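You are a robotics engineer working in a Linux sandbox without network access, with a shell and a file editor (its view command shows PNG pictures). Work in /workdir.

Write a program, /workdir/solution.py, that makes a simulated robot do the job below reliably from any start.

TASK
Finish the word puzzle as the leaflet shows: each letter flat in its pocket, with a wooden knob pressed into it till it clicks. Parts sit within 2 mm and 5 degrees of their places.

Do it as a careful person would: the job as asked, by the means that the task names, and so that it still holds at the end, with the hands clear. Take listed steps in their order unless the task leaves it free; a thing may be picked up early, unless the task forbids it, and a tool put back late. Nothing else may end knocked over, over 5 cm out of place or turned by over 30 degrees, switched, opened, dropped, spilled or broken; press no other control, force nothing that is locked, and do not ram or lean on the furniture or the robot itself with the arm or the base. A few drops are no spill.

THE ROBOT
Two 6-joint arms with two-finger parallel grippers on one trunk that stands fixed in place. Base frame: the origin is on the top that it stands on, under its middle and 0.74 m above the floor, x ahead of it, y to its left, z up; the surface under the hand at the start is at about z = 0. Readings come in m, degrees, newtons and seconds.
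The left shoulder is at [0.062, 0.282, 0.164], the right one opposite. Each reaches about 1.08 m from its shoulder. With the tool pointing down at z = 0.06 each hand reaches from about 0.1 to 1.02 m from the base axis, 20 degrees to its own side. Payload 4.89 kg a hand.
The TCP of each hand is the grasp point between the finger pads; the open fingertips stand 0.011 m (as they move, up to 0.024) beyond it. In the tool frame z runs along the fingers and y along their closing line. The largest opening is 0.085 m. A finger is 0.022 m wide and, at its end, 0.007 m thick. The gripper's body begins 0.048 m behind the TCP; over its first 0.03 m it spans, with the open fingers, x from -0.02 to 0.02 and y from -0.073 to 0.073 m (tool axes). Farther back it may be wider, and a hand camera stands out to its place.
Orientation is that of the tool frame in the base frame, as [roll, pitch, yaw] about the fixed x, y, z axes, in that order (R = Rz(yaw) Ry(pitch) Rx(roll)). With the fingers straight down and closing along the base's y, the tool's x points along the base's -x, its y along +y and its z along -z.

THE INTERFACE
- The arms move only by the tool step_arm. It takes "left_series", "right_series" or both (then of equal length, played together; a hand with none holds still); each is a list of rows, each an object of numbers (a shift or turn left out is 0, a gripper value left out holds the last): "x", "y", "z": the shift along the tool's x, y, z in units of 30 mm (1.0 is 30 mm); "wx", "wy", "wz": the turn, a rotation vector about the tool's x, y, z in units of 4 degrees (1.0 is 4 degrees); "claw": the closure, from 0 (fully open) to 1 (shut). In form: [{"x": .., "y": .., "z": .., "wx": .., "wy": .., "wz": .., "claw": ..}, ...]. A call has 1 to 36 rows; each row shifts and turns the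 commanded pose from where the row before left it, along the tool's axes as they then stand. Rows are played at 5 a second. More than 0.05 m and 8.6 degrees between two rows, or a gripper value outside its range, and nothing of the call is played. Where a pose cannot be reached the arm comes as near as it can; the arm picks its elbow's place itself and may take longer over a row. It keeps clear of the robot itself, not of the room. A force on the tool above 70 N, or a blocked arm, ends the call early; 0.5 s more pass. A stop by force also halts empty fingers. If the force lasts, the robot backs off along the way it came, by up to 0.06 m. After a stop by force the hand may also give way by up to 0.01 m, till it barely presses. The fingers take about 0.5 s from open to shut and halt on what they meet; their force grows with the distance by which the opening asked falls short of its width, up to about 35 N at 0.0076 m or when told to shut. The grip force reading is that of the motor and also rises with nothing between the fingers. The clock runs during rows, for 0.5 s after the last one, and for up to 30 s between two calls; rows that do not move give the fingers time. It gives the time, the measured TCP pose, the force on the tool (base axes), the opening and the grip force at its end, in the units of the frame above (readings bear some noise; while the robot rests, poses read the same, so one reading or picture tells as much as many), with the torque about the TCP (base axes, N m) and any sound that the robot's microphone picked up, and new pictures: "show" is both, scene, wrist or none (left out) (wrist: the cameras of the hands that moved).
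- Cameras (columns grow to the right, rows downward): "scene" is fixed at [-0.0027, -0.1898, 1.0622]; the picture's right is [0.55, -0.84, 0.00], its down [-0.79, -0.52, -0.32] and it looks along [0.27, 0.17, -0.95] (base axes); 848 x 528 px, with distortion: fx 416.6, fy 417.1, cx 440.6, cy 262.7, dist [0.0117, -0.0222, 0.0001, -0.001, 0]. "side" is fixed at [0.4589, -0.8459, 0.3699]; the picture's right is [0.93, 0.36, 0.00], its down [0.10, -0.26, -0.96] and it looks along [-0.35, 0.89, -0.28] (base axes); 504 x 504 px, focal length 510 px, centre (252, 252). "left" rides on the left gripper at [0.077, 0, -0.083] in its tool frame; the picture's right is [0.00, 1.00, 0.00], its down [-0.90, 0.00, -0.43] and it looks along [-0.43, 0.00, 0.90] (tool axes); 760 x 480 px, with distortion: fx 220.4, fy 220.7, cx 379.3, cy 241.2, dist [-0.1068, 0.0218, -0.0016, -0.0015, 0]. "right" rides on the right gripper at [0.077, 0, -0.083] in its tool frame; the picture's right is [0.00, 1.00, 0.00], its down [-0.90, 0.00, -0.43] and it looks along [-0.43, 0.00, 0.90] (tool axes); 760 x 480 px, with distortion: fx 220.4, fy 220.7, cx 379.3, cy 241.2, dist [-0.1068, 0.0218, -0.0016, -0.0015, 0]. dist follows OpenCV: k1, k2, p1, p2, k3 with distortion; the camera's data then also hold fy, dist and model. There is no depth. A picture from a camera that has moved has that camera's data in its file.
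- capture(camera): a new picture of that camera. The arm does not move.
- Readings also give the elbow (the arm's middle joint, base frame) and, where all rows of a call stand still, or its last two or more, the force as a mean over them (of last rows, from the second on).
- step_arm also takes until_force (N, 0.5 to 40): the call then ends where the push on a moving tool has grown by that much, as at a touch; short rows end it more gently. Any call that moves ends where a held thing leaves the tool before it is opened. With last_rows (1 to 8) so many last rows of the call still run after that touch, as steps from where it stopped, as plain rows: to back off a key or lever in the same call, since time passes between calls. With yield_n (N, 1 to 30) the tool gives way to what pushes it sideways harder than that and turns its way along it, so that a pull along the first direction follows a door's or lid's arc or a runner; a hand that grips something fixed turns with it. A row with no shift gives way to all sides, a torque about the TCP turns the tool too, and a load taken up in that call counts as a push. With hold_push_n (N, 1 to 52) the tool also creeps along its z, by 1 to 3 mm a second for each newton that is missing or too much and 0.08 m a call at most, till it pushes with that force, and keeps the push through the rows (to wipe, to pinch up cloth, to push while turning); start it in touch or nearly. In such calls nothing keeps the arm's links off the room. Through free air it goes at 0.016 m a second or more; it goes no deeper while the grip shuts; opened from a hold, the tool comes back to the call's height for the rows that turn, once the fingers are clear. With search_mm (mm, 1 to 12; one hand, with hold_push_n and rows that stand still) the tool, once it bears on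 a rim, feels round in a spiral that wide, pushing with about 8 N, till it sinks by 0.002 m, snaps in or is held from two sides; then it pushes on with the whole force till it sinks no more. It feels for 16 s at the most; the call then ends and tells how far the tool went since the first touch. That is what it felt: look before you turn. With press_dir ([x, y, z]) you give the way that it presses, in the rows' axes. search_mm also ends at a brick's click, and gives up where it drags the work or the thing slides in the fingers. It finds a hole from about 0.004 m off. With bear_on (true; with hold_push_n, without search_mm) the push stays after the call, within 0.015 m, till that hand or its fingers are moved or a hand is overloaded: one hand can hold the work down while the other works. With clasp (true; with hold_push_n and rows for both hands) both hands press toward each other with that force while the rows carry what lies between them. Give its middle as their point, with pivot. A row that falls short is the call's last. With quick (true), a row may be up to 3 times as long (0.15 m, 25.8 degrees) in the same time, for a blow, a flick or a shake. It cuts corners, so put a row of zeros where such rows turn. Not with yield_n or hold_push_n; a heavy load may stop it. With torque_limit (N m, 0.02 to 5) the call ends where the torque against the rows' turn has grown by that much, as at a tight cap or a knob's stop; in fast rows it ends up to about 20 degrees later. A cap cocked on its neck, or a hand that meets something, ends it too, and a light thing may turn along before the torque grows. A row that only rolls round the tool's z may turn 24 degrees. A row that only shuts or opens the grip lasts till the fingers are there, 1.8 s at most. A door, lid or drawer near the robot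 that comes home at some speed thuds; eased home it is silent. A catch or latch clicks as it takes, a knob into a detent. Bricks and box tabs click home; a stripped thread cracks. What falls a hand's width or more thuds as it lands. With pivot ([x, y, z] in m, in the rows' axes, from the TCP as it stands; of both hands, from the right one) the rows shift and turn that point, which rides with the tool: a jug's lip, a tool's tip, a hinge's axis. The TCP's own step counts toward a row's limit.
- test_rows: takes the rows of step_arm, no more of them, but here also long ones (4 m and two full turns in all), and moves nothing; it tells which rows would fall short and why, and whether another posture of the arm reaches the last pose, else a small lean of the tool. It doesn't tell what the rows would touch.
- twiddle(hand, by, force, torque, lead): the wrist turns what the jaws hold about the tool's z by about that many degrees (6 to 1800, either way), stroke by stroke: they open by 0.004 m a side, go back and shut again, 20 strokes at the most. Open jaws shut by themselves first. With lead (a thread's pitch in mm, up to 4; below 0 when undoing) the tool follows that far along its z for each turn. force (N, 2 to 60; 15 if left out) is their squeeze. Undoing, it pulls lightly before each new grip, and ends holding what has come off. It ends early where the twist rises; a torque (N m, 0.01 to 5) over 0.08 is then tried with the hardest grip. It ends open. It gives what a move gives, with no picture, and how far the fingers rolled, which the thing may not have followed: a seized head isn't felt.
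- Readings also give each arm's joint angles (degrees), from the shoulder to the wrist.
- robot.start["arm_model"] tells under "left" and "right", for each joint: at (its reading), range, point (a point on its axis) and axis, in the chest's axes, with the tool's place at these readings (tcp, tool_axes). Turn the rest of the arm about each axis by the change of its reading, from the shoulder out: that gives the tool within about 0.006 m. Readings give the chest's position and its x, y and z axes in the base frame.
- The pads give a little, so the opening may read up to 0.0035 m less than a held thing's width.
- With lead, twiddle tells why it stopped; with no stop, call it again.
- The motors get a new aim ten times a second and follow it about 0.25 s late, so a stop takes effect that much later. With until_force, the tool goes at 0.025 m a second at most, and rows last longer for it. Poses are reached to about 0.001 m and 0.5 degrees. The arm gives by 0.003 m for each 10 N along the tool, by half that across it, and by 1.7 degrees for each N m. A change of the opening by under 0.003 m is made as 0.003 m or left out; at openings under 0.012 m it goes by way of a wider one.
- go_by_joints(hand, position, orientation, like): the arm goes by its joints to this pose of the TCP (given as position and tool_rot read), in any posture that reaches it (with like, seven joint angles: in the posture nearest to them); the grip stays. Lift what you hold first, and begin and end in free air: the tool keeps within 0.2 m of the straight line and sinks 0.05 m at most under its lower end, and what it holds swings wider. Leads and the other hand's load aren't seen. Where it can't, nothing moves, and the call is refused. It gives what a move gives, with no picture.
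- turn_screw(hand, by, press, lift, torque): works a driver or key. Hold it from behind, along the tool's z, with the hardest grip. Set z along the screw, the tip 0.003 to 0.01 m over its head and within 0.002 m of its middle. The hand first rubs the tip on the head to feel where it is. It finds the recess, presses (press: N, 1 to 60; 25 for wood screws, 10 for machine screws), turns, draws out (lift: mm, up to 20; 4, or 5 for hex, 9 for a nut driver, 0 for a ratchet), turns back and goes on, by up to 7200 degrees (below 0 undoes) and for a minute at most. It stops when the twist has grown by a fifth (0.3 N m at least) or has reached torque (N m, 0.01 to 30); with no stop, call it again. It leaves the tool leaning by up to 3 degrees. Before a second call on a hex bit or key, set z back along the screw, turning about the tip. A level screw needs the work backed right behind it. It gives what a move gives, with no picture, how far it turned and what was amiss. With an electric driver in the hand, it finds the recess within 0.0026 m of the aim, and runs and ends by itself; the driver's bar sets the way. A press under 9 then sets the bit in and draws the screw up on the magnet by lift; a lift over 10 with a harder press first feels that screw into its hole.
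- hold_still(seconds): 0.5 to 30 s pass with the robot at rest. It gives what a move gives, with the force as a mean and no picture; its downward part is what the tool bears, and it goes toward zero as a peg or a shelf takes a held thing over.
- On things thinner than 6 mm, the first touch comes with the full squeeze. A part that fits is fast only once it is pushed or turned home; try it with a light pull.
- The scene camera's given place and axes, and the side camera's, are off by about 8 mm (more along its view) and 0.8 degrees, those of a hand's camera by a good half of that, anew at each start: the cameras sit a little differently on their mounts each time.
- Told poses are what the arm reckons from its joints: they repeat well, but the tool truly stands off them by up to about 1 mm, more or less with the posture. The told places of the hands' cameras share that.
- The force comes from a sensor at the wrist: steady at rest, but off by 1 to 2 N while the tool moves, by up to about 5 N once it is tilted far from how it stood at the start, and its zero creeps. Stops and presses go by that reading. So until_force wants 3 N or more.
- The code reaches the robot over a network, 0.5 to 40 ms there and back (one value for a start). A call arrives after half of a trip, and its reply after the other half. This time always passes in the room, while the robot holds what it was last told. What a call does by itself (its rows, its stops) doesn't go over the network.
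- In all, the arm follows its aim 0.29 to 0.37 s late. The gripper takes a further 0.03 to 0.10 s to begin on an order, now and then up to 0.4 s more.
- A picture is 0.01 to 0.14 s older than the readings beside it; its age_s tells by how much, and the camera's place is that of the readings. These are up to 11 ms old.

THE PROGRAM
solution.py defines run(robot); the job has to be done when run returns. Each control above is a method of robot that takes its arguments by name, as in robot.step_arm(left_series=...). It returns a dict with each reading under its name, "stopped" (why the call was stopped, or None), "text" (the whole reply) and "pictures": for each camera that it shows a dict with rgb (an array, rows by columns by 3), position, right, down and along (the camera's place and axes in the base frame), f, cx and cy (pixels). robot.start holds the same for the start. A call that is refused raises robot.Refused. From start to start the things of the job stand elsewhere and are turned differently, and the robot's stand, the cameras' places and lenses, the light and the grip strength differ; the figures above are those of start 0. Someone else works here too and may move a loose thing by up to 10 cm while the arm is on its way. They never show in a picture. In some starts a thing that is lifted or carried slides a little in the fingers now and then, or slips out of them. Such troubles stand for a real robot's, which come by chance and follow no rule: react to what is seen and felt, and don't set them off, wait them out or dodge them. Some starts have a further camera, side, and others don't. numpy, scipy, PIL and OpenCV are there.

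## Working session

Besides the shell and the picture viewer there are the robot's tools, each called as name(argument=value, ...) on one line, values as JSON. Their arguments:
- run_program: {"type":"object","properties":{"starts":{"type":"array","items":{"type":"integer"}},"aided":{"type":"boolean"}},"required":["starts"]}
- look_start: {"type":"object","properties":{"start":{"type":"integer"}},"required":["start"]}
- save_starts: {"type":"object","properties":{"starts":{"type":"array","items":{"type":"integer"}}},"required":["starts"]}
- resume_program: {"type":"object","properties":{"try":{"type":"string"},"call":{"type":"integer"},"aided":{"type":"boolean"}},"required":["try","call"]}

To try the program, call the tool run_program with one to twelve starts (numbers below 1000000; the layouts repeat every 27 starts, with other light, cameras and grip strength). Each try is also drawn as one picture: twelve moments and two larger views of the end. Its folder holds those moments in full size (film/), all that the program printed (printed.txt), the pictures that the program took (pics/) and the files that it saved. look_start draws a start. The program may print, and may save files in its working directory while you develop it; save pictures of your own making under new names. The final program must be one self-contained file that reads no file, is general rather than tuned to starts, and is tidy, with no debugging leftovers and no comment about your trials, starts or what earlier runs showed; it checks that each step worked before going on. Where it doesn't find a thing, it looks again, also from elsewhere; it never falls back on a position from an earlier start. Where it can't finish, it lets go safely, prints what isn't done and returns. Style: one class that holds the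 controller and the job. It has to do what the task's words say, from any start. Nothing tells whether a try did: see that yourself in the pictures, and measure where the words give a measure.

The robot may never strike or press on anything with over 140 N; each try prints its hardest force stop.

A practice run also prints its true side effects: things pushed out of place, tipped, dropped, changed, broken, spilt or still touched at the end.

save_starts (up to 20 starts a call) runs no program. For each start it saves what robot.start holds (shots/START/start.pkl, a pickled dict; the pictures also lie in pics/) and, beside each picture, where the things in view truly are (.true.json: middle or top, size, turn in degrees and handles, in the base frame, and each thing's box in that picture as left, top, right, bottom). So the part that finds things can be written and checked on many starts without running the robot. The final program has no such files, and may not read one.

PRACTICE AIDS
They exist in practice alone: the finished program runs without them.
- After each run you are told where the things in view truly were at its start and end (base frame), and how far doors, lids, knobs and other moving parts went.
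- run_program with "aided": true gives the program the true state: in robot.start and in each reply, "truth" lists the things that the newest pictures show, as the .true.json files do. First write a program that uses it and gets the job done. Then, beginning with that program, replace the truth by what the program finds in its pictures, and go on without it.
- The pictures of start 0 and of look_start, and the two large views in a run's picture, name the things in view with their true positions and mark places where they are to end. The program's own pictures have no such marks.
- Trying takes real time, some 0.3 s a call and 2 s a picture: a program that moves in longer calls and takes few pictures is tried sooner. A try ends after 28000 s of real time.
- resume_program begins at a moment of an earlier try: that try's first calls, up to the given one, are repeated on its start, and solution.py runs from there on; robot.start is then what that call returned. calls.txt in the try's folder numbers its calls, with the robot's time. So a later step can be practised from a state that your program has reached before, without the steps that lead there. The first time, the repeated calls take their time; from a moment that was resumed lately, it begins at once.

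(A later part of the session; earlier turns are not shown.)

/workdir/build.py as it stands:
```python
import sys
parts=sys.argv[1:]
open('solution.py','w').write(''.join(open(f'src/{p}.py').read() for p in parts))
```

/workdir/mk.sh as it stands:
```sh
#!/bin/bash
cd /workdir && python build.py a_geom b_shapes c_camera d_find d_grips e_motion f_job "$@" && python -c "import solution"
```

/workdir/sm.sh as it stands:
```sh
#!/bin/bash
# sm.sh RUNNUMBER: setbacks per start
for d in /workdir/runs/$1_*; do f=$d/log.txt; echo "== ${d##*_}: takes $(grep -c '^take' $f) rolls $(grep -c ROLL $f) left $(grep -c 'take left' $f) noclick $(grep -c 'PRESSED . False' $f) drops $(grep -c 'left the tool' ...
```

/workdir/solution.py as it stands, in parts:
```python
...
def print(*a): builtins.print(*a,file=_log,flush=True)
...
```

run_program(starts=[193,194,195,196,197,198,199,200,201,202,203,204])

```text
start 193: the program ran to its end; ended at 630 s after 402 calls; force stops 0; side effects: none; picture: runs/052_start193/film.png
truly, at the start (base frame, m): red letter middle [0.259, -0.113, 0.006], turned 102.0 degrees; yellow letter middle [0.196, 0.461, 0.006], turned 108.0 degrees; green letter middle [0.354, 0.317, 0.006], turned -32.0 degrees; blue letter middle [0.462, 0.043, 0.006], turned -151.0 degrees; wooden knob middle [0.453, 0.234, 0.006], turned -125.0 degrees; wooden knob middle [0.427, 0.385, 0.006], turned -44.0 degrees; wooden knob middle [0.197, -0.072, 0.006], turned -159.0 degrees; wooden knob middle [0.423, 0.076, 0.006], turned 11.0 degrees; brown supply box middle [0.62, 0.63, 0.05], turned -85.0 degrees; leaflet middle [0.663, 0.113, 0.133], turned -91.0 degrees; white supply box middle [0.35, 0.61, 0.028], turned -87.0 degrees;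 knob block middle [0.388, 0.076, 0.009], turned -96.0 degrees; white supply box middle [0.61, -0.42, 0.05], turned -92.0 degrees
truly, at the end (base frame, m): red letter middle [0.265, 0.21, 0.011], turned -90.0 degrees; yellow letter middle [0.266, 0.146, 0.011], turned -91.0 degrees; green letter middle [0.265, 0.08, 0.011], turned -90.0 degrees; blue letter middle [0.265, 0.015, 0.011], turned -90.0 degrees; wooden knob middle [0.265, 0.015, 0.024], turned 12.0 degrees; wooden knob middle [0.279, 0.08, 0.024], turned 90.0 degrees; wooden knob middle [0.259, 0.225, 0.024], turned -74.0 degrees; wooden knob middle [0.258, 0.16, 0.024], turned -120.0 degrees; puzzle board middle [0.265, 0.111, 0.006], turned -90.0 degrees; knob block middle [0.388, 0.076, 0.009], turned -96.0 degrees; leaflet middle [0.663, 0.113, 0.133], turned -91.0 degrees
done PLAY t 630.0 pics 86 cpu 65

start 194: the program ran to its end; ended at 651 s after 444 calls; force stops 0; side effects: none; picture: runs/052_start194/film.png
truly, at the start (base frame, m): red letter middle [0.146, -0.111, 0.006], turned -101.0 degrees; yellow letter middle [0.381, 0.225, 0.006], turned -93.0 degrees; green letter middle [0.284, 0.407, 0.006], turned 63.0 degrees; blue letter middle [0.292, -0.069, 0.006], turned -128.0 degrees; wooden knob middle [0.039, 0.257, 0.006], turned 169.0 degrees; wooden knob middle [0.112, 0.314, 0.006], turned -146.0 degrees; wooden knob middle [0.199, 0.128, 0.018], turned -20.0 degrees; wooden knob middle [0.048, 0.122, 0.006], turned -170.0 degrees; leaflet middle [0.553, 0.093, 0.133], turned -92.0 degrees; knob block middle [0.285, 0.11, 0.009], turned -90.0 degrees; white supply box middle [0.25, 0.61, 0.028], turned -87.0 degrees; brown supply box middle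 [0.52, 0.63, 0.05], turned -85.0 degrees; puzzle board middle [0.165, 0.11, 0.006], turned -90.0 degrees; brown supply box middle [0.54, 1.09, 0.05], turned -94.0 degrees
truly, at the end (base frame, m): red letter middle [0.165, 0.209, 0.011], turned -90.0 degrees; yellow letter middle [0.164, 0.145, 0.011], turned -90.0 degrees; green letter middle [0.165, 0.079, 0.011], turned -89.0 degrees; blue letter middle [0.164, 0.014, 0.011], turned -89.0 degrees; wooden knob middle [0.179, 0.079, 0.024], turned 120.0 degrees; wooden knob middle [0.164, 0.014, 0.024], turned 90.0 degrees; wooden knob middle [0.159, 0.223, 0.024], turned -29.0 degrees; wooden knob middle [0.156, 0.159, 0.024], turned 30.0 degrees; puzzle board middle [0.164, 0.11, 0.006], turned -90.0 degrees; knob block middle [0.285, 0.11, 0.009], turned -90.0 degrees; leaflet middle [0.553, 0.093, 0.133], turned -92.0 degrees
done PLAY t 651.4 pics 90 cpu 61

start 195: the program ran to its end; ended at 685 s after 434 calls; force stops 0; side effects: none; picture: runs/052_start195/film.png
truly, at the start (base frame, m): red letter middle [0.283, -0.185, 0.006], turned 97.0 degrees; yellow letter middle [0.195, 0.411, 0.006], turned 102.0 degrees; green letter middle [0.302, 0.325, 0.006], turned -41.0 degrees; blue letter middle [0.428, -0.054, 0.006], turned 76.0 degrees; wooden knob middle [0.193, 0.052, 0.006], turned -79.0 degrees; wooden knob middle [0.222, -0.144, 0.006], turned 113.0 degrees; wooden knob middle [0.208, -0.068, 0.006], turned -173.0 degrees; wooden knob middle [0.371, -0.049, 0.006], turned 36.0 degrees; leaflet middle [0.632, 0.093, 0.133], turned -92.0 degrees; knob block middle [0.385, 0.11, 0.009], turned -90.0 degrees; brown supply box middle [0.62, 0.63, 0.05], turned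 -85.0 degrees; white supply box middle [0.35, 0.61, 0.028], turned -87.0 degrees; puzzle board middle [0.265, 0.11, 0.006], turned -90.0 degrees; white supply box middle [0.61, -0.42, 0.05], turned -92.0 degrees
truly, at the end (base frame, m): red letter middle [0.265, 0.209, 0.011], turned -90.0 degrees; yellow letter middle [0.266, 0.146, 0.011], turned -90.0 degrees; green letter middle [0.266, 0.079, 0.011], turned -90.0 degrees; blue letter middle [0.265, 0.015, 0.011], turned -90.0 degrees; wooden knob middle [0.28, 0.079, 0.024], turned -90.0 degrees; wooden knob middle [0.259, 0.224, 0.024], turned 139.0 degrees; wooden knob middle [0.258, 0.16, 0.024], turned -75.0 degrees; wooden knob middle [0.265, 0.015, 0.024], turned -51.0 degrees; puzzle board middle [0.265, 0.111, 0.006], turned -90.0 degrees; knob block middle [0.385, 0.11, 0.009], turned -90.0 degrees; leaflet middle [0.632, 0.093, 0.133], turned -92.0 degrees
done PLAY t 685.4 pics 93 cpu 66

start 196: the program ran to its end; ended at 707 s after 452 calls; force stops 0; side effects: none; picture: runs/052_start196/film.png
truly, at the start (base frame, m): red letter middle [0.367, -0.044, 0.006], turned 11.0 degrees; yellow letter middle [0.372, 0.131, 0.006], turned 19.0 degrees; green letter middle [0.34, 0.261, 0.006], turned 49.0 degrees; blue letter middle [0.265, -0.223, 0.006], turned 36.0 degrees; wooden knob middle [0.088, 0.17, 0.006], turned 155.0 degrees; wooden knob middle [0.294, -0.138, 0.006], turned 11.0 degrees; wooden knob middle [0.076, -0.175, 0.006], turned 134.0 degrees; wooden knob middle [0.215, 0.129, 0.017], turned -174.0 degrees; brown supply box middle [0.52, 0.58, 0.05], turned -85.0 degrees; leaflet middle [0.534, 0.109, 0.133], turned -93.0 degrees; white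 supply box middle [0.25, 0.56, 0.028], turned -87.0 degrees; white supply box middle [0.51, -0.47, 0.05], turned -92.0 degrees; knob block middle [0.285, 0.06, 0.009], turned -90.0 degrees
truly, at the end (base frame, m): red letter middle [0.164, 0.158, 0.011], turned -90.0 degrees; yellow letter middle [0.165, 0.095, 0.011], turned -90.0 degrees; green letter middle [0.165, 0.027, 0.011], turned -90.0 degrees; blue letter middle [0.164, -0.036, 0.011], turned -90.0 degrees; wooden knob middle [0.157, 0.109, 0.024], turned 14.0 degrees; wooden knob middle [0.164, -0.036, 0.024], turned -179.0 degrees; wooden knob middle [0.178, 0.027, 0.024], turned -60.0 degrees; wooden knob middle [0.158, 0.172, 0.024], turned 0.0 degrees; puzzle board middle [0.165, 0.059, 0.006], turned -90.0 degrees; knob block middle [0.285, 0.06, 0.009], turned -90.0 degrees; leaflet middle [0.534, 0.109, 0.133], turned -93.0 degrees
done PLAY t 706.6 pics 94 cpu 70

start 197: the program ran to its end; ended at 659 s after 433 calls; force stops 0; side effects: none; picture: runs/052_start197/film.png
truly, at the start (base frame, m): red letter middle [0.308, -0.064, 0.006], turned -98.0 degrees; yellow letter middle [0.427, 0.408, 0.006], turned -86.0 degrees; green letter middle [0.215, 0.396, 0.006], turned 162.0 degrees; blue letter middle [0.415, 0.031, 0.006], turned 168.0 degrees; wooden knob middle [0.158, 0.057, 0.006], turned -136.0 degrees; wooden knob middle [0.157, 0.298, 0.006], turned 10.0 degrees; wooden knob middle [0.171, 0.219, 0.006], turned 129.0 degrees; wooden knob middle [0.387, 0.205, 0.006], turned -164.0 degrees; leaflet middle [0.627, 0.079, 0.133], turned -97.0 degrees; brown supply box middle [0.62, 0.68, 0.05], turned -85.0 degrees; white supply box middle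 [0.35, 0.66, 0.028], turned -87.0 degrees; knob block middle [0.413, 0.181, 0.009], turned -102.0 degrees
truly, at the end (base frame, m): red letter middle [0.265, 0.259, 0.011], turned -90.0 degrees; yellow letter middle [0.265, 0.195, 0.011], turned -90.0 degrees; green letter middle [0.266, 0.128, 0.011], turned -90.0 degrees; blue letter middle [0.265, 0.064, 0.011], turned -90.0 degrees; wooden knob middle [0.259, 0.274, 0.024], turned 165.0 degrees; wooden knob middle [0.28, 0.129, 0.024], turned 15.0 degrees; wooden knob middle [0.257, 0.209, 0.024], turned 59.0 degrees; wooden knob middle [0.265, 0.064, 0.024], turned 15.0 degrees; puzzle board middle [0.266, 0.16, 0.006], turned -90.0 degrees; knob block middle [0.413, 0.181, 0.009], turned -102.0 degrees; leaflet middle [0.627, 0.079, 0.133], turned -97.0 degrees
done PLAY t 658.9 pics 86 cpu 67

start 198: the program ran to its end; ended at 625 s after 399 calls; force stops 0; side effects: none; picture: runs/052_start198/film.png
truly, at the start (base frame, m): red letter middle [0.091, -0.169, 0.006], turned -148.0 degrees; yellow letter middle [0.164, 0.304, 0.006], turned -176.0 degrees; green letter middle [0.385, 0.241, 0.006], turned 102.0 degrees; blue letter middle [0.426, -0.157, 0.006], turned -46.0 degrees; wooden knob middle [0.167, 0.101, 0.018], turned 101.0 degrees; wooden knob middle [0.317, -0.248, 0.006], turned -81.0 degrees; wooden knob middle [0.326, -0.184, 0.006], turned 78.0 degrees; wooden knob middle [0.344, -0.27, 0.006], turned -78.0 degrees; leaflet middle [0.555, 0.128, 0.133], turned -89.0 degrees; knob block middle [0.335, 0.06, 0.009], turned -90.0 degrees; white supply box middle [0.56, -0.47, 0.05], turned -92.0 degrees; brown supply box middle [0.31, -0.44, 0.028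], turned -94.0 degrees; puzzle board middle [0.215, 0.06, 0.006], turned -90.0 degrees
truly, at the end (base frame, m): red letter middle [0.215, 0.158, 0.011], turned -90.0 degrees; yellow letter middle [0.216, 0.096, 0.011], turned -89.0 degrees; green letter middle [0.216, 0.028, 0.011], turned -90.0 degrees; blue letter middle [0.215, -0.035, 0.011], turned -90.0 degrees; wooden knob middle [0.209, 0.173, 0.024], turned 178.0 degrees; wooden knob middle [0.215, -0.035, 0.024], turned -165.0 degrees; wooden knob middle [0.208, 0.11, 0.024], turned -75.0 degrees; wooden knob middle [0.23, 0.029, 0.024], turned 0.0 degrees; puzzle board middle [0.215, 0.06, 0.006], turned -90.0 degrees; knob block middle [0.335, 0.06, 0.009], turned -90.0 degrees; leaflet middle [0.555, 0.128, 0.133], turned -89.0 degrees
done PLAY t 625.4 pics 86 cpu 74

start 199: the program ran to its end; ended at 652 s after 422 calls; force stops 0; side effects: none; picture: runs/052_start199/film.png
truly, at the start (base frame, m): red letter middle [0.118, 0.076, 0.006], turned -68.0 degrees; yellow letter middle [0.287, 0.556, 0.006], turned -98.0 degrees; green letter middle [0.479, 0.334, 0.006], turned 79.0 degrees; blue letter middle [0.44, 0.001, 0.006], turned 174.0 degrees; wooden knob middle [0.316, 0.035, 0.006], turned -129.0 degrees; wooden knob middle [0.424, 0.17, 0.006], turned 77.0 degrees; wooden knob middle [0.172, 0.412, 0.006], turned 144.0 degrees; wooden knob middle [0.385, 0.446, 0.006], turned 171.0 degrees; white supply box middle [0.35, 0.71, 0.028], turned -87.0 degrees; knob block middle [0.385, 0.21, 0.009], turned -90.0 degrees; puzzle board middle [0.265, 0.21, 0.006], turned -90.0 degrees; leaflet middle [0.662, 0.285, 0.133], turned -89.0 degrees; brown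 supply box middle [0.62, 0.73, 0.05], turned -85.0 degrees; brown supply box middle [0.36, -0.29, 0.028], turned -94.0 degrees
truly, at the end (base frame, m): red letter middle [0.265, 0.309, 0.011], turned -89.0 degrees; yellow letter middle [0.265, 0.246, 0.011], turned -90.0 degrees; green letter middle [0.265, 0.178, 0.011], turned -89.0 degrees; blue letter middle [0.266, 0.115, 0.011], turned -90.0 degrees; wooden knob middle [0.266, 0.115, 0.024], turned 105.0 degrees; wooden knob middle [0.259, 0.323, 0.024], turned -59.0 degrees; wooden knob middle [0.279, 0.179, 0.024], turned -52.0 degrees; wooden knob middle [0.257, 0.26, 0.024], turned 103.0 degrees; knob block middle [0.385, 0.21, 0.009], turned -90.0 degrees; puzzle board middle [0.265, 0.21, 0.006], turned -90.0 degrees; leaflet middle [0.662, 0.285, 0.133], turned -89.0 degrees
done PLAY t 652.3 pics 93 cpu 73

start 200: the program ran to its end; ended at 898 s after 576 calls; force stops 0; side effects: none; picture: runs/052_start200/film.png
truly, at the start (base frame, m): red letter middle [0.098, 0.017, 0.006], turned 162.0 degrees; yellow letter middle [0.091, 0.29, 0.006], turned -153.0 degrees; green letter middle [0.078, 0.177, 0.006], turned -80.0 degrees; blue letter middle [0.218, -0.138, 0.006], turned 26.0 degrees; wooden knob middle [0.29, 0.033, 0.006], turned -145.0 degrees; wooden knob middle [0.118, 0.283, 0.017], turned 35.0 degrees; wooden knob middle [0.305, 0.23, 0.006], turned 127.0 degrees; wooden knob middle [0.098, 0.211, 0.006], turned -90.0 degrees; leaflet middle [0.561, 0.087, 0.133], turned -100.0 degrees; knob block middle [0.335, 0.11, 0.009], turned -90.0 degrees; puzzle board middle [0.215, 0.11, 0.006], turned -90.0 degrees; brown supply box middle [0.57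, 0.63, 0.05], turned -85.0 degrees; white supply box middle [0.3, 0.61, 0.028], turned -87.0 degrees
truly, at the end (base frame, m): red letter middle [0.216, 0.209, 0.011], turned -91.0 degrees; yellow letter middle [0.216, 0.145, 0.011], turned -90.0 degrees; green letter middle [0.217, 0.079, 0.011], turned -90.0 degrees; blue letter middle [0.215, 0.015, 0.011], turned -90.0 degrees; wooden knob middle [0.208, 0.159, 0.024], turned -15.0 degrees; wooden knob middle [0.21, 0.223, 0.024], turned 16.0 degrees; wooden knob middle [0.215, 0.015, 0.024], turned 136.0 degrees; wooden knob middle [0.231, 0.079, 0.024], turned 14.0 degrees; puzzle board middle [0.216, 0.111, 0.006], turned -90.0 degrees; knob block middle [0.335, 0.11, 0.009], turned -90.0 degrees; leaflet middle [0.561, 0.087, 0.133], turned -100.0 degrees
done PLAY t 898.0 pics 136 cpu 99

start 201: the program ran to its end; ended at 842 s after 533 calls; force stops 0; side effects: none; picture: runs/052_start201/film.png
truly, at the start (base frame, m): red letter middle [0.155, -0.169, 0.006], turned -6.0 degrees; yellow letter middle [0.323, 0.278, 0.006], turned 123.0 degrees; green letter middle [0.095, 0.295, 0.006], turned 30.0 degrees; blue letter middle [0.278, -0.252, 0.006], turned 49.0 degrees; wooden knob middle [0.106, 0.045, 0.006], turned 161.0 degrees; wooden knob middle [0.3, -0.002, 0.006], turned 142.0 degrees; wooden knob middle [0.304, 0.11, 0.006], turned -179.0 degrees; wooden knob middle [0.378, 0.099, 0.006], turned 163.0 degrees; leaflet middle [0.549, 0.083, 0.133], turned -92.0 degrees; brown supply box middle [0.57, 0.58, 0.05], turned -85.0 degrees; knob block middle [0.335, 0.06, 0.009], turned -90.0 degrees; white supply box middle [0.3, 0.56, 0.028], turned -87.0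 degrees; puzzle board middle [0.215, 0.06, 0.006], turned -90.0 degrees
truly, at the end (base frame, m): red letter middle [0.215, 0.158, 0.011], turned -91.0 degrees; yellow letter middle [0.215, 0.096, 0.011], turned -90.0 degrees; green letter middle [0.214, 0.028, 0.011], turned -91.0 degrees; blue letter middle [0.213, -0.036, 0.011], turned -91.0 degrees; wooden knob middle [0.209, 0.173, 0.025], turned 0.0 degrees; wooden knob middle [0.228, 0.028, 0.024], turned -104.0 degrees; wooden knob middle [0.207, 0.11, 0.024], turned -16.0 degrees; wooden knob middle [0.213, -0.035, 0.024], turned 91.0 degrees; knob block middle [0.335, 0.06, 0.009], turned -90.0 degrees; puzzle board middle [0.215, 0.06, 0.006], turned -91.0 degrees; leaflet middle [0.549, 0.083, 0.133], turned -92.0 degrees
done PLAY t 842.3 pics 113 cpu 97

start 202: the program ran to its end; ended at 925 s after 591 calls; force stops 0; side effects: none; picture: runs/052_start202/film.png
truly, at the start (base frame, m): red letter middle [0.421, 0.003, 0.006], turned -97.0 degrees; yellow letter middle [0.081, 0.294, 0.006], turned -51.0 degrees; green letter middle [0.426, 0.121, 0.006], turned -20.0 degrees; blue letter middle [0.309, -0.058, 0.006], turned 93.0 degrees; wooden knob middle [0.193, 0.03, 0.018], turned 84.0 degrees; wooden knob middle [0.263, -0.119, 0.006], turned -96.0 degrees; wooden knob middle [0.378, 0.294, 0.007], turned 106.0 degrees; wooden knob middle [0.148, 0.0, 0.006], turned 88.0 degrees; white supply box middle [0.3, 0.66, 0.028], turned -87.0 degrees; leaflet middle [0.595, 0.218, 0.133], turned -86.0 degrees; brown supply box middle [0.57, 0.68, 0.05], turned -85.0 degrees; knob block middle [0.335, 0.16, 0.009], turned -90.0 degrees; puzzle board middle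 [0.215, 0.16, 0.006], turned -90.0 degrees
truly, at the end (base frame, m): red letter middle [0.214, 0.26, 0.011], turned -91.0 degrees; yellow letter middle [0.214, 0.196, 0.011], turned -90.0 degrees; green letter middle [0.214, 0.129, 0.011], turned -90.0 degrees; blue letter middle [0.214, 0.066, 0.011], turned -90.0 degrees; wooden knob middle [0.206, 0.21, 0.024], turned -76.0 degrees; wooden knob middle [0.215, 0.066, 0.024], turned 48.0 degrees; wooden knob middle [0.228, 0.129, 0.024], turned 137.0 degrees; wooden knob middle [0.209, 0.274, 0.024], turned -59.0 degrees; puzzle board middle [0.215, 0.161, 0.006], turned -90.0 degrees; knob block middle [0.335, 0.16, 0.009], turned -90.0 degrees; leaflet middle [0.595, 0.218, 0.133], turned -86.0 degrees
done PLAY t 925.3 pics 127 cpu 93

start 203: the program ran to its end; ended at 630 s after 412 calls; force stops 0; side effects: none; picture: runs/052_start203/film.png
truly, at the start (base frame, m): red letter middle [0.101, -0.054, 0.006], turned -8.0 degrees; yellow letter middle [0.191, 0.383, 0.006], turned -90.0 degrees; green letter middle [0.321, 0.34, 0.006], turned -167.0 degrees; blue letter middle [0.012, 0.132, 0.006], turned 17.0 degrees; wooden knob middle [0.367, -0.065, 0.006], turned 21.0 degrees; wooden knob middle [0.159, 0.228, 0.018], turned 29.0 degrees; wooden knob middle [0.3, -0.108, 0.006], turned -26.0 degrees; wooden knob middle [0.339, 0.149, 0.006], turned -152.0 degrees; leaflet middle [0.525, 0.211, 0.133], turned -94.0 degrees; white supply box middle [0.51, -0.37, 0.05], turned -92.0 degrees; brown supply box middle [0.52, 0.68, 0.05], turned -85.0 degrees
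truly, at the end (base frame, m): red letter middle [0.165, 0.26, 0.011], turned -90.0 degrees; yellow letter middle [0.165, 0.196, 0.011], turned -90.0 degrees; green letter middle [0.165, 0.129, 0.011], turned -90.0 degrees; blue letter middle [0.166, 0.065, 0.011], turned -90.0 degrees; wooden knob middle [0.157, 0.21, 0.024], turned -30.0 degrees; wooden knob middle [0.159, 0.275, 0.024], turned -96.0 degrees; wooden knob middle [0.18, 0.13, 0.024], turned 15.0 degrees; wooden knob middle [0.166, 0.065, 0.024], turned -30.0 degrees; puzzle board middle [0.165, 0.161, 0.006], turned -90.0 degrees; knob block middle [0.285, 0.16, 0.009], turned -90.0 degrees; leaflet middle [0.525, 0.211, 0.133], turned -94.0 degrees
done PLAY t 629.9 pics 87 cpu 65

start 204: the program ran to its end; ended at 591 s after 379 calls; force stops 0; side effects: none; picture: runs/052_start204/film.png
truly, at the start (base frame, m): red letter middle [0.278, -0.152, 0.006], turned -68.0 degrees; yellow letter middle [0.483, 0.164, 0.006], turned -95.0 degrees; green letter middle [0.262, 0.349, 0.006], turned 24.0 degrees; blue letter middle [0.148, -0.116, 0.006], turned 34.0 degrees; wooden knob middle [0.463, 0.052, 0.006], turned -3.0 degrees; wooden knob middle [0.145, 0.264, 0.006], turned 73.0 degrees; wooden knob middle [0.196, 0.066, 0.01], turned -111.0 degrees; wooden knob middle [0.45, 0.313, 0.006], turned 169.0 degrees; brown supply box middle [0.62, 0.63, 0.05], turned -85.0 degrees; leaflet middle [0.645, 0.117, 0.133], turned -91.0 degrees; white supply box middle [0.35, 0.61, 0.028], turned -87.0 degrees; knob block middle [0.385, 0.11, 0.009], turned -90.0 degrees
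truly, at the end (base frame, m): red letter middle [0.265, 0.208, 0.011], turned -90.0 degrees; yellow letter middle [0.264, 0.146, 0.011], turned -90.0 degrees; green letter middle [0.264, 0.078, 0.011], turned -90.0 degrees; blue letter middle [0.265, 0.015, 0.011], turned -90.0 degrees; wooden knob middle [0.265, 0.015, 0.024], turned -120.0 degrees; wooden knob middle [0.256, 0.16, 0.024], turned 163.0 degrees; wooden knob middle [0.259, 0.223, 0.024], turned 90.0 degrees; wooden knob middle [0.278, 0.078, 0.024], turned 119.0 degrees; puzzle board middle [0.264, 0.11, 0.006], turned -90.0 degrees; knob block middle [0.385, 0.11, 0.009], turned -90.0 degrees; leaflet middle [0.645, 0.117, 0.133], turned -91.0 degrees
done PLAY t 591.5 pics 81 cpu 58
```

```bash
cd /workdir; ls -d runs/05*| tail -3; ./sm.sh 052; grep -h PRESSED runs/052_*/log.txt | awk '{print $3}' | sort | uniq -c
```

```text
runs/052_start202
runs/052_start203
runs/052_start204
== start193: takes 10 rolls 0 left 0 noclick 0 drops 0 scans 1 tf 0 pecks 8 lay 4
== start194: takes 11 rolls 0 left 0 noclick 0 drops 0 scans 1 tf 0 pecks 9 lay 4
== start195: takes 11 rolls 0 left 0 noclick 0 drops 1 scans 1 tf 1 pecks 8 lay 4
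      1  P: a part has slipped out.
== start196: takes 12 rolls 0 left 0 noclick 0 drops 1 scans 1 tf 1 pecks 9 lay 4
      1  Y: a part has slipped out.
== start197: takes 10 rolls 0 left 0 noclick 0 drops 0 scans 1 tf 0 pecks 12 lay 4
== start198: takes 10 rolls 0 left 0 noclick 0 drops 0 scans 1 tf 0 pecks 8 lay 4
== start199: takes 9 rolls 0 left 0 noclick 0 drops 0 scans 2 tf 0 pecks 9 lay 4
== start200: takes 18 rolls 0 left 0 noclick 0 drops 2 scans 2 tf 1 pecks 9 lay 4
      1  P: the peg does not touch the P where it should.
      1  P: the hand was held up on its way down.
      1  L: the hand was held up on its way down.
      1  A: the hand was held up on its way down.
      1  A: the fingers came down on something.
      1  Y: a part has slipped out.
== start201: takes 13 rolls 2 left 0 noclick 0 drops 1 scans 1 tf 0 pecks 8 lay 6
      1  A: a part has slipped out.
== start202: takes 15 rolls 0 left 0 noclick 0 drops 3 scans 2 tf 2 pecks 10 lay 6
      3  Y: a part has slipped out.
      1  Y: the knob does not go home in the Y.
      1  Y: the peg does not touch the Y where it should.
== start203: takes 10 rolls 0 left 0 noclick 0 drops 0 scans 1 tf 0 pecks 8 lay 5
== start204: takes 8 rolls 1 left 0 noclick 0 drops 0 scans 1 tf 0 pecks 8 lay 4
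     48 True
```

```bash
cd /workdir; grep -B7 "Setback" runs/052_start200/log.txt | cut -c1-190 | head -60; echo ======; grep -B12 "does not go home\|does not touch" runs/052_start202/log.txt | cut -c1-190
```

```text
 <come 1.00>    lower short -0.3 take
    holds w14.3 [0.4 0.  0.3 0.5 0.1 0.5]
 <look 0.97> <look 0.97>    in hand v23 w14.3 [ 1.2 -0.5  0.  -0.  -0.3 -1.5] knob(210.6,223.6,87.0 y-63.0 d88.8) 
    board [-0.   0.4  0.2] az17 lean-45 [227.4 228.8  50.3]
    send until_force=5.0 | touch |  [233.9 228.6  56.1] w14.3 [ 2.2 -4.8  0.6]
    send until_force=5.0 | touch |  [233.9 228.5  56. ] w14.3 [ 1.5 -5.4  0.9]
    lower short 10.7 stand_in
Setback at the P: the peg does not touch the P where it should.
--
    send until_force=5.0 | touch |  [321.  299.   24.9] w28.3 [ 0.6 -1.3  1.4]
    send until_force=5.0 | touch |  [321.  299.   24.9] w28.3 [-0.4 -3.8  7.9]
    lower short 4.1 set_down
inspect [320.  299.8   7. ] v34-36 t206.8
    knob(317.5,306.0,7.3 y-60.3 d7.4)  
take right knob(317.5,306.0,7.3 y-60.3 d7.4) az-60 lean38 w15.0 open27.0 cost8.7 v37
 <come 1.00>    ASTRAY [ 11.7  -0.1 -13.8  -0.1  -0.1   0.7] [ 69.4  66.4  28.5  68.4 118.2 -42.8]
Setback at the P: the hand was held up on its way down.
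--
inspect [210.3 153.3  11.1] v55-57 t386.5
    L(217.2,159.5,5.0 y-90.1 d-0.0 r0.0) seated 
inspect [321.5 299.1   6.3] v58-60 t397.6
    L(217.2,159.5,5.0 y-90.1 d-0.0 r0.0) seated 
    knob(317.5,305.7,7.7 y-60.0 d6.9)  
take right knob(317.5,305.7,7.7 y-60.0 d6.9) az-60 lean38 w15.0 open27.0 cost12.8 v61
 <come 1.00>    ASTRAY [ 4.2  0.1 -5.9  0.1 -0.5 -0.2] [ 69.4  66.4  30.1  70.5 118.1 -44.2]
Setback at the L: the hand was held up on its way down.
--
inspect [212.6  78.8  12.1] v79-81 t566.4
    A(216.9,79.3,5.0 y-90.7 d-0.0 r0.0) seated 
inspect [321.7 299.5   6.7] v82-84 t574.4
    A(216.9,79.3,5.0 y-90.7 d-0.0 r0.0) seated 
    knob(317.5,305.7,7.5 y-60.5 d7.4)  
take right knob(317.5,305.7,7.5 y-60.5 d7.4) az-60 lean38 w15.0 open27.0 cost16.6 v85
 <come 1.00>    ASTRAY [ 7.5 -0.2 -8.9  0.   0.   0.5] [ 69.4  66.9  28.5  68.7 118.2 -42.8]
Setback at the A: the hand was held up on its way down.
inspect [359.   73.9  17.3] v86-88 t590.1
inspect [321.6 299.2   6.5] v89-91 t595.7
    knob(317.7,305.4,7.6 y-60.6 d7.9)  
take right knob(317.7,305.4,7.6 y-60.6 d7.9) az-61 lean38 w15.0 open27.0 cost20.4 v92
 <come 1.00>    lower short 5.1 take
Setback at the A: the fingers came down on something.
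--
PRESSED A True 688.8
inspect [ 215.  -133.1    5.5] v101-103 t694.7
    A(217.5,78.5,5.0 y-90.4 d-0.0 r0.0) seated 
    Y(218.5,-138.5,-0.0 y25.9 d-0.0 r-0.0)  
take right Y(218.5,-138.5,-0.0 y25.9 d-0.0 r-0.0) az-64 lean0 w15.5 open27.5 cost0.4 v104
 <come 0.99>    lower short -0.1 take
    send | stopped in row 5 (right hand): the held thing left the tool; the commanded pose is now the |  [ 226.8 -153.6   79.4] w0.0 [ 0.3 -0.9  0.4]
Setback at the Y: a part has slipped out.
======
    send hold_push_n=8 |  |  [215.4  63.6  69.1] w0.0 [ 0.3 -0.3  7.9]
    send hold_push_n=14 |  |  [215.8  64.   68.9] w0.0 [ 0.  -0.9 13.4]
    send hold_push_n=19 |  |  [215.5  63.7  68.8] w0.0 [ 0.4 -0.8 19.1]
    send hold_push_n=24 |  |  [215.2  64.1  68.7] w0.0 [ 0.1 -1.8 23.4]
    send hold_push_n=28 |  |  [216.6  63.3  68.7] w0.0 [ 0.8 -3.  28. ]
    send hold_push_n=35 |  |  [215.5  65.   68.4] w0.0 [ 0.  -2.6 35.5]
    send hold_push_n=42 |  |  [216.2  63.9  68.4] w0.0 [ 0.8 -2.5 41.7]
    send hold_push_n=50 |  |  [215.9  64.3  68.3] w0.0 [ 0.8 -3.3 50. ]
    ASTRAY [-0.1  3.4 18.2 -1.1 -0.3 -0.5] [ 57.   13.6 119.2 132.8  90.1 -78.4]
    send until_force=5.0 | touch |  [213.8  61.9  69.3] w0.0 [ 0.1 -0.4  3.2]
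    send until_force=5.0 | touch |  [214.1  62.1  69.3] w0.0 [-0.3 -0.5  2.8]
    lower short 9.9 press
Setback at the Y: the knob does not go home in the Y.
--
    holds w15.2 [ 0.7  0.  -0.9 -0.2 -0.2  0.4]
    send until_force=5.0 | touch |  [316.9 -36.3  28.4] w15.2 [-0.8  0.   0.4]
    send until_force=5.0 | touch |  [316.8 -36.5  28.4] w15.2 [-1.  -0.3  0.7]
    lower short 4.2 set_down
inspect [320.9 -28.9   6. ] v108-110 t783.6
    knob(323.4,-36.9,8.0 y66.9 d6.4)  
take right knob(323.4,-36.9,8.0 y66.9 d6.4) az67 lean45 w15.0 open27.0 cost4.4 v111
 <come 1.00>    lower short 0.2 take
    holds w14.5 [ 0.5  0.  -0.  -0.1  0.   0. ]
 <look 0.84> <look 0.83>    in hand v112 w14.5 [ 0.3  0.7  0.  -0.  -0.   1. ] knob(214.7,63.9,89.5 y-0.9 d89.1) 
    board [-0.1 -0.2 -0. ] az-106 lean-39 [209.4  48.   51.4]
    lower short 0.1 stand_in
Setback at the Y: the peg does not touch the Y where it should.
```

```bash
cd /workdir; n=$(grep -n "does not go home" runs/052_start202/log.txt | cut -d: -f1); sed -n "$((n-42)),$((n-12))p;$((n)),$((n+10))p" runs/052_start202/log.txt | cut -c1-190
```

```text
    lower short 5.3 lay_in
inspect [222.5  63.9  13.9] v78-80 t595.8
    Y(215.5,63.7,5.0 y-90.7 d0.0 r0.0) seated 
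inspect [ 264.2 -119.8    6.4] v81-83 t604.7
    Y(215.5,63.7,5.0 y-90.7 d0.0 r0.0) seated 
    knob(272.1,-117.0,7.8 y-162.4 d6.8)  
take right knob(272.1,-117.0,7.8 y-162.4 d6.8) az-162 lean52 w15.0 open27.0 cost3.1 v84
 <come 1.00>    lower short -0.6 take
    holds w14.5 [ 0.2 -0.   0.6 -0.  -0.  -0.3]
    send | stopped in row 8 (right hand): the held thing left the tool; the commanded pose is now the |  [274.9 -57.3  83.2] w0.0 [ 1.5  2.  -0.6]
    travel failed [  44.8   18.2  105.7  100.8   68.4 -139.7]
Setback at the Y: a part has slipped out.
inspect [257.5 -61.1  40. ] v85-87 t630.2
scan 8 P(215.5,272.6,5.0 y-90.6 d0.0 r0.0) L(214.9,208.1,5.0 y-90.7 d0.0 r0.0) A(214.9,127.9,5.0 y-90.1 d0.0 r0.0) Y(215.5,63.7,5.0 y-90.7 d0.0 r0.0) block(336.0,159.9,-0.0 y-90.0 d-0.0 r0.0
inspect [348.6  -8.2   7. ] v96-98 t661.3
    knob(343.6,-11.5,8.0 y30.5 d6.9)  
take right knob(343.6,-11.5,8.0 y30.5 d6.9) az31 lean45 w15.0 open27.0 cost5.4 v99
 <come 1.00>    lower short 0.6 take
    holds w14.9 [ 0.   0.  -0.5  0.1  0.1  0.1]
 <look 0.78> <look 0.69>    in hand v100 w14.9 [ 0.5  0.5  0.   0.  -0.1  1.4] knob(215.8,64.1,88.8 y0.2 d88.8) 
    board [-0.1  0.7 -0.1] az-76 lean-38 [220.3  46.5  51.3]
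    send until_force=15.0 | stopped in row 4 (right hand): the held thing left the tool; the commanded pose is now the |  [224.9  46.7  69.1] w0.0 [-3.2  1.  -3. ]
Setback at the Y: a part has slipped out.
inspect [220.6  63.6  10.5] v101-103 t693.6
    Y(215.6,63.7,5.0 y-90.9 d0.0 r0.0) seated 
    knob(219.3,61.3,38.0 y162.6 d81.3)  
press Y
    send until_force=5.0 | touch |  [219.4  61.6  68.9] w0.0 [ 0.3 -0.1  1.4]
    send until_force=5.0 | touch |  [219.3  61.5  68.9] w0.0 [-0.4  0.   0.8]
    lower short 9.5 press
    send hold_push_n=8 |  |  [215.4  63.6  69.1] w0.0 [ 0.3 -0.3  7.9]
Setback at the Y: the knob does not go home in the Y.
inspect [218.1  61.7  30.1] v104-106 t747.3
    Y(214.8,64.7,5.0 y-90.0 d0.0 r0.0) seated 
    knob(216.4,22.1,18.8 y77.3 d7.5)  
take right knob(216.4,22.1,18.8 y77.3 d7.5) az77 lean0 w15.0 open27.0 cost0.8 v107
 <come 0.73>    lower short 1.1 take
    holds w15.2 [ 0.7  0.  -0.9 -0.2 -0.2  0.4]
    send until_force=5.0 | touch |  [316.9 -36.3  28.4] w15.2 [-0.8  0.   0.4]
    send until_force=5.0 | touch |  [316.8 -36.5  28.4] w15.2 [-1.  -0.3  0.7]
    lower short 4.2 set_down
inspect [320.9 -28.9   6. ] v108-110 t783.6
```

```bash
cd /workdir; rm -rf src_bak12; cp -r src src_bak12; ./mk.sh; cp solution.py final_053.py
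python - <<'E'
import ast,re,collections
s=open('solution.py').read(); t=ast.parse(s)
print('lines',s.count('\n'),'longest',max(map(len,s.split('\n'))))
print('classes',[n.name for n in ast.walk(t) if isinstance(n,ast.ClassDef)])
print('file/debug use:',re.findall(r'\bopen\(|pickle|imwrite|imread|truth|np\.load|np\.save|TODO|\bstart \d+|\brun \d+',s))
names=collections.Counter(re.findall(r'[A-Za-z_]\w*',s))
defs=[n.name for n in ast.walk(t) if isinstance(n,ast.FunctionDef)]+[x.id for n in t.body if isinstance(n,ast.Assign) for a in n.targets for x in ast.walk(a) if isinstance(x,ast.Name)]
print('unused',[d for d in defs if names[d]<2])
print([l.strip() for l in s.split('\n') if 'print(' in l])
E
sed -n 1,17p solution.py; tail -5 solution.py
```

```text
lines 1811 longest 125
classes ['WordPuzzle']
file/debug use: []
unused ['__init__']
['print(f"Setback at the {name}: {setback}.")', 'print(f"Not finished, as {trouble}. Still to do: {\', \'.join(self.to_do)}.")']
"""Finishes the PLAY word puzzle: each letter into its pocket, then a knob into it, as the leaflet orders."""
import itertools
from types import SimpleNamespace as Record

import cv2
import numpy as np
from scipy.spatial.transform import Rotation

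MM = 1e-3
UP = np.array([0.0, 0.0, 1.0])


def altered(record, **changes):
    return Record(**{**vars(record), **changes})


# ---------------------------------------------------------------- geometry (m, degrees; poses are 4 x 4)
        self.rise(0.15)


def run(robot):
    WordPuzzle(robot).run()
```

run_program(starts=[205,206,207,208,209,210,211,212,213,214,215,216])

```text
start 205: the program ran to its end; ended at 775 s after 449 calls; force stops 0; side effects: none; picture: runs/053_start205/film.png
truly, at the start (base frame, m): red letter middle [0.082, 0.095, 0.006], turned -93.0 degrees; yellow letter middle [0.264, 0.405, 0.006], turned -69.0 degrees; green letter middle [0.43, 0.439, 0.006], turned -178.0 degrees; blue letter middle [0.193, -0.13, 0.006], turned 62.0 degrees; wooden knob middle [0.403, 0.502, 0.006], turned 173.0 degrees; wooden knob middle [0.47, 0.285, 0.006], turned 52.0 degrees; wooden knob middle [0.176, 0.241, 0.006], turned 171.0 degrees; wooden knob middle [0.297, 0.031, 0.006], turned 154.0 degrees; leaflet middle [0.62, 0.163, 0.133], turned -89.0 degrees; white supply box middle [0.35, 0.71, 0.028], turned -87.0 degrees; knob block middle [0.385, 0.21, 0.009], turned -90.0 degrees; brown supply box middle [0.62, 0.73, 0.05], turned -85.0 degrees; puzzle board middle [0.265, 0.21, 0.006], turned -90.0 degrees; brown supply box middle [0.36, -0.29, 0.028], turned -94.0 degrees; white supply box middle [0.61, -0.32, 0.05], turned -92.0 degrees
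truly, at the end (base frame, m): red letter middle [0.266, 0.309, 0.011], turned -91.0 degrees; yellow letter middle [0.266, 0.245, 0.011], turned -89.0 degrees; green letter middle [0.266, 0.179, 0.011], turned -90.0 degrees; blue letter middle [0.266, 0.114, 0.011], turned -90.0 degrees; wooden knob middle [0.28, 0.179, 0.024], turned 89.0 degrees; wooden knob middle [0.266, 0.114, 0.024], turned 150.0 degrees; wooden knob middle [0.26, 0.324, 0.024], turned -91.0 degrees; wooden knob middle [0.258, 0.259, 0.024], turned -15.0 degrees; puzzle board middle [0.266, 0.211, 0.006], turned -90.0 degrees; knob block middle [0.385, 0.21, 0.009], turned -90.0 degrees; leaflet middle [0.62, 0.163, 0.133], turned -89.0 degrees

start 206: the program ran to its end; ended at 904 s after 495 calls; force stops 0; side effects: none; picture: runs/053_start206/film.png
truly, at the start (base frame, m): red letter middle [0.18, -0.14, 0.006], turned 111.0 degrees; yellow letter middle [0.475, 0.264, 0.006], turned -147.0 degrees; green letter middle [0.262, 0.4, 0.006], turned 179.0 degrees; blue letter middle [0.385, -0.179, 0.006], turned 119.0 degrees; wooden knob middle [0.361, -0.042, 0.006], turned 135.0 degrees; wooden knob middle [0.303, 0.075, 0.018], turned -155.0 degrees; wooden knob middle [0.38, 0.4, 0.007], turned -29.0 degrees; wooden knob middle [0.303, -0.044, 0.007], turned -125.0 degrees; leaflet middle [0.627, -0.009, 0.133], turned -95.0 degrees; brown supply box middle [0.62, 0.63, 0.05], turned -85.0 degrees; white supply box middle [0.35, 0.61, 0.028], turned -87.0 degrees; knob block middle [0.385, 0.11, 0.009], turned -90.0 degrees; puzzle board middle [0.265, 0.11, 0.006], turned -90.0 degrees
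truly, at the end (base frame, m): red letter middle [0.264, 0.209, 0.011], turned -90.0 degrees; yellow letter middle [0.265, 0.146, 0.011], turned -90.0 degrees; green letter middle [0.265, 0.079, 0.011], turned -90.0 degrees; blue letter middle [0.265, 0.016, 0.011], turned -90.0 degrees; wooden knob middle [0.258, 0.224, 0.024], turned -45.0 degrees; wooden knob middle [0.257, 0.16, 0.024], turned -46.0 degrees; wooden knob middle [0.265, 0.016, 0.024], turned -13.0 degrees; wooden knob middle [0.279, 0.079, 0.024], turned -15.0 degrees; puzzle board middle [0.265, 0.111, 0.006], turned -90.0 degrees; knob block middle [0.385, 0.11, 0.009], turned -90.0 degrees; leaflet middle [0.627, -0.009, 0.133], turned -95.0 degrees
Setback at the P: a part has slipped out.
Setback at the P: a part has slipped out.

start 207: the program ran to its end; ended at 1092 s after 621 calls; force stops 0; side effects: none; picture: runs/053_start207/film.png
truly, at the start (base frame, m): red letter middle [0.35, -0.035, 0.006], turned 6.0 degrees; yellow letter middle [0.184, 0.388, 0.006], turned 90.0 degrees; green letter middle [0.489, 0.337, 0.006], turned -91.0 degrees; blue letter middle [0.476, 0.022, 0.006], turned -112.0 degrees; wooden knob middle [0.39, 0.304, 0.006], turned 168.0 degrees; wooden knob middle [0.289, 0.082, 0.013], turned 119.0 degrees; wooden knob middle [0.422, 0.158, 0.006], turned 52.0 degrees; wooden knob middle [0.212, -0.089, 0.006], turned -51.0 degrees; leaflet middle [0.665, 0.116, 0.133], turned -90.0 degrees; knob block middle [0.385, 0.16, 0.009], turned -90.0 degrees; white supply box middle [0.35, 0.66, 0.028], turned -87.0 degrees; puzzle board middle [0.265, 0.16, 0.006], turned -90.0 degrees; brown supply box middle [0.62, 0.68,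 0.05], turned -85.0 degrees
truly, at the end (base frame, m): red letter middle [0.266, 0.259, 0.011], turned -90.0 degrees; yellow letter middle [0.266, 0.196, 0.011], turned -90.0 degrees; green letter middle [0.266, 0.129, 0.011], turned -90.0 degrees; blue letter middle [0.266, 0.064, 0.011], turned -90.0 degrees; wooden knob middle [0.258, 0.21, 0.024], turned -165.0 degrees; wooden knob middle [0.28, 0.129, 0.024], turned -30.0 degrees; wooden knob middle [0.26, 0.274, 0.024], turned 76.0 degrees; wooden knob middle [0.266, 0.064, 0.024], turned 73.0 degrees; puzzle board middle [0.266, 0.16, 0.006], turned -90.0 degrees; knob block middle [0.389, 0.16, 0.009], turned -92.0 degrees; leaflet middle [0.665, 0.116, 0.133], turned -90.0 degrees
Setback at the L: a part has slipped out.
Setback at the L: a part has slipped out.
Setback at the A: a part has slipped out.

start 208: the program ran to its end; ended at 766 s after 427 calls; force stops 0; side effects: none; picture: runs/053_start208/film.png
truly, at the start (base frame, m): red letter middle [0.322, -0.123, 0.006], turned -91.0 degrees; yellow letter middle [0.302, 0.384, 0.006], turned 136.0 degrees; green letter middle [0.438, 0.303, 0.006], turned 7.0 degrees; blue letter middle [0.103, -0.008, 0.006], turned 26.0 degrees; wooden knob middle [0.486, -0.01, 0.006], turned -27.0 degrees; wooden knob middle [0.279, -0.015, 0.018], turned 153.0 degrees; wooden knob middle [0.378, 0.235, 0.007], turned -34.0 degrees; wooden knob middle [0.396, -0.166, 0.006], turned 13.0 degrees; leaflet middle [0.627, 0.18, 0.133], turned -95.0 degrees; brown supply box middle [0.62, 0.63, 0.05], turned -85.0 degrees; knob block middle [0.385, 0.11, 0.009], turned -90.0 degrees; white supply box middle [0.35, 0.61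, 0.028], turned -87.0 degrees; puzzle board middle [0.265, 0.11, 0.006], turned -90.0 degrees
truly, at the end (base frame, m): red letter middle [0.265, 0.209, 0.011], turned -90.0 degrees; yellow letter middle [0.266, 0.146, 0.011], turned -90.0 degrees; green letter middle [0.265, 0.078, 0.011], turned -90.0 degrees; blue letter middle [0.265, 0.014, 0.011], turned -91.0 degrees; wooden knob middle [0.265, 0.015, 0.024], turned 28.0 degrees; wooden knob middle [0.258, 0.16, 0.024], turned -32.0 degrees; wooden knob middle [0.279, 0.079, 0.024], turned 13.0 degrees; wooden knob middle [0.26, 0.224, 0.024], turned -45.0 degrees; puzzle board middle [0.265, 0.111, 0.006], turned -90.0 degrees; knob block middle [0.385, 0.11, 0.009], turned -90.0 degrees; leaflet middle [0.627, 0.18, 0.133], turned -95.0 degrees
Setback at the Y: a part has slipped out.

start 209: the simulator could not run this start; take another

start 210: the simulator could not run this start; take another

start 211: the simulator could not run this start; take another

start 212: the program ran to its end; ended at 788 s after 459 calls; force stops 0; side effects: none; picture: runs/053_start212/film.png
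truly, at the start (base frame, m): red letter middle [0.137, -0.282, 0.006], turned -124.0 degrees; yellow letter middle [0.078, 0.244, 0.006], turned -48.0 degrees; green letter middle [0.261, 0.348, 0.006], turned -42.0 degrees; blue letter middle [0.306, -0.164, 0.006], turned -137.0 degrees; wooden knob middle [0.402, 0.256, 0.006], turned 19.0 degrees; wooden knob middle [0.069, 0.219, 0.017], turned -143.0 degrees; wooden knob middle [0.413, 0.199, 0.006], turned -37.0 degrees; wooden knob middle [0.18, -0.099, 0.006], turned -31.0 degrees; leaflet middle [0.586, 0.107, 0.133], turned -90.0 degrees; brown supply box middle [0.57, 0.58, 0.05], turned -85.0 degrees; knob block middle [0.335, 0.06, 0.009], turned -90.0 degrees; white supply box middle [0.3, 0.56, 0.028], turned -87.0 degrees; puzzle board middle [0.215, 0.06, 0.006], turned -90.0 degrees
truly, at the end (base frame, m): red letter middle [0.215, 0.158, 0.011], turned -90.0 degrees; yellow letter middle [0.214, 0.096, 0.011], turned -90.0 degrees; green letter middle [0.215, 0.029, 0.011], turned -91.0 degrees; blue letter middle [0.214, -0.035, 0.011], turned -90.0 degrees; wooden knob middle [0.229, 0.029, 0.024], turned 75.0 degrees; wooden knob middle [0.209, 0.173, 0.024], turned -13.0 degrees; wooden knob middle [0.206, 0.11, 0.024], turned 44.0 degrees; wooden knob middle [0.214, -0.034, 0.024], turned 118.0 degrees; puzzle board middle [0.215, 0.061, 0.006], turned -90.0 degrees; knob block middle [0.335, 0.06, 0.009], turned -90.0 degrees; leaflet middle [0.586, 0.107, 0.133], turned -90.0 degrees
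Setback at the P: the grip is not the one planned.

start 213: the simulator could not run this start; take another

start 214: the program ran to its end; ended at 873 s after 489 calls; force stops 0; side effects: none; picture: runs/053_start214/film.png
truly, at the start (base frame, m): red letter middle [0.066, -0.163, 0.006], turned 154.0 degrees; yellow letter middle [0.116, 0.262, 0.006], turned 23.0 degrees; green letter middle [0.203, 0.362, 0.006], turned -122.0 degrees; blue letter middle [0.316, -0.108, 0.006], turned 51.0 degrees; wooden knob middle [0.469, -0.022, 0.006], turned -127.0 degrees; wooden knob middle [0.153, 0.119, 0.006], turned 159.0 degrees; wooden knob middle [0.195, 0.016, 0.006], turned -71.0 degrees; wooden knob middle [0.374, 0.301, 0.006], turned -39.0 degrees; brown supply box middle [0.62, 0.63, 0.05], turned -85.0 degrees; leaflet middle [0.632, 0.137, 0.133], turned -91.0 degrees; white supply box middle [0.61, -0.42, 0.05], turned -92.0 degrees; white supply box middle [0.35, 0.61, 0.028], turned -87.0 degrees; brown supply box middle [0.36, -0.39, 0.028], turned -94.0 degrees; knob block middle [0.385, 0.11, 0.009], turned -90.0 degrees
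truly, at the end (base frame, m): red letter middle [0.265, 0.208, 0.011], turned -90.0 degrees; yellow letter middle [0.266, 0.144, 0.011], turned -90.0 degrees; green letter middle [0.266, 0.077, 0.011], turned -89.0 degrees; blue letter middle [0.266, 0.013, 0.011], turned -90.0 degrees; wooden knob middle [0.266, 0.013, 0.024], turned 15.0 degrees; wooden knob middle [0.259, 0.223, 0.024], turned -90.0 degrees; wooden knob middle [0.28, 0.078, 0.024], turned -78.0 degrees; wooden knob middle [0.258, 0.158, 0.024], turned 43.0 degrees; puzzle board middle [0.266, 0.11, 0.006], turned -90.0 degrees; knob block middle [0.385, 0.11, 0.009], turned -90.0 degrees; leaflet middle [0.632, 0.137, 0.133], turned -91.0 degrees
Setback at the A: the fingers came down on something.
Setback at the A: the fingers came down on something.
Setback at the A: the fingers came down on something.

start 215: the simulator could not run this start; take another

start 216: the program ran to its end; ended at 768 s after 443 calls; force stops 0; side effects: none; picture: runs/053_start216/film.png
truly, at the start (base frame, m): red letter middle [0.056, -0.127, 0.006], turned 134.0 degrees; yellow letter middle [0.122, 0.298, 0.006], turned 174.0 degrees; green letter middle [0.353, 0.336, 0.006], turned -172.0 degrees; blue letter middle [0.395, -0.107, 0.006], turned -153.0 degrees; wooden knob middle [0.253, 0.038, 0.017], turned 72.0 degrees; wooden knob middle [0.11, 0.151, 0.006], turned 54.0 degrees; wooden knob middle [0.325, -0.259, 0.006], turned -73.0 degrees; wooden knob middle [0.193, 0.104, 0.013], turned -26.0 degrees; leaflet middle [0.564, 0.132, 0.133], turned -87.0 degrees; white supply box middle [0.56, -0.47, 0.05], turned -92.0 degrees; knob block middle [0.335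, 0.06, 0.009], turned -90.0 degrees; brown supply box middle [0.57, 0.58, 0.05], turned -85.0 degrees; brown supply box middle [0.31, -0.44, 0.028], turned -94.0 degrees
truly, at the end (base frame, m): red letter middle [0.215, 0.16, 0.011], turned -90.0 degrees; yellow letter middle [0.216, 0.096, 0.011], turned -90.0 degrees; green letter middle [0.215, 0.029, 0.011], turned -90.0 degrees; blue letter middle [0.215, -0.035, 0.011], turned -90.0 degrees; wooden knob middle [0.208, 0.11, 0.024], turned -88.0 degrees; wooden knob middle [0.229, 0.029, 0.024], turned -163.0 degrees; wooden knob middle [0.215, -0.035, 0.024], turned 30.0 degrees; wooden knob middle [0.209, 0.174, 0.024], turned -19.0 degrees; puzzle board middle [0.215, 0.061, 0.006], turned -90.0 degrees; knob block middle [0.335, 0.06, 0.009], turned -90.0 degrees; leaflet middle [0.564, 0.132, 0.133], turned -87.0 degrees
```

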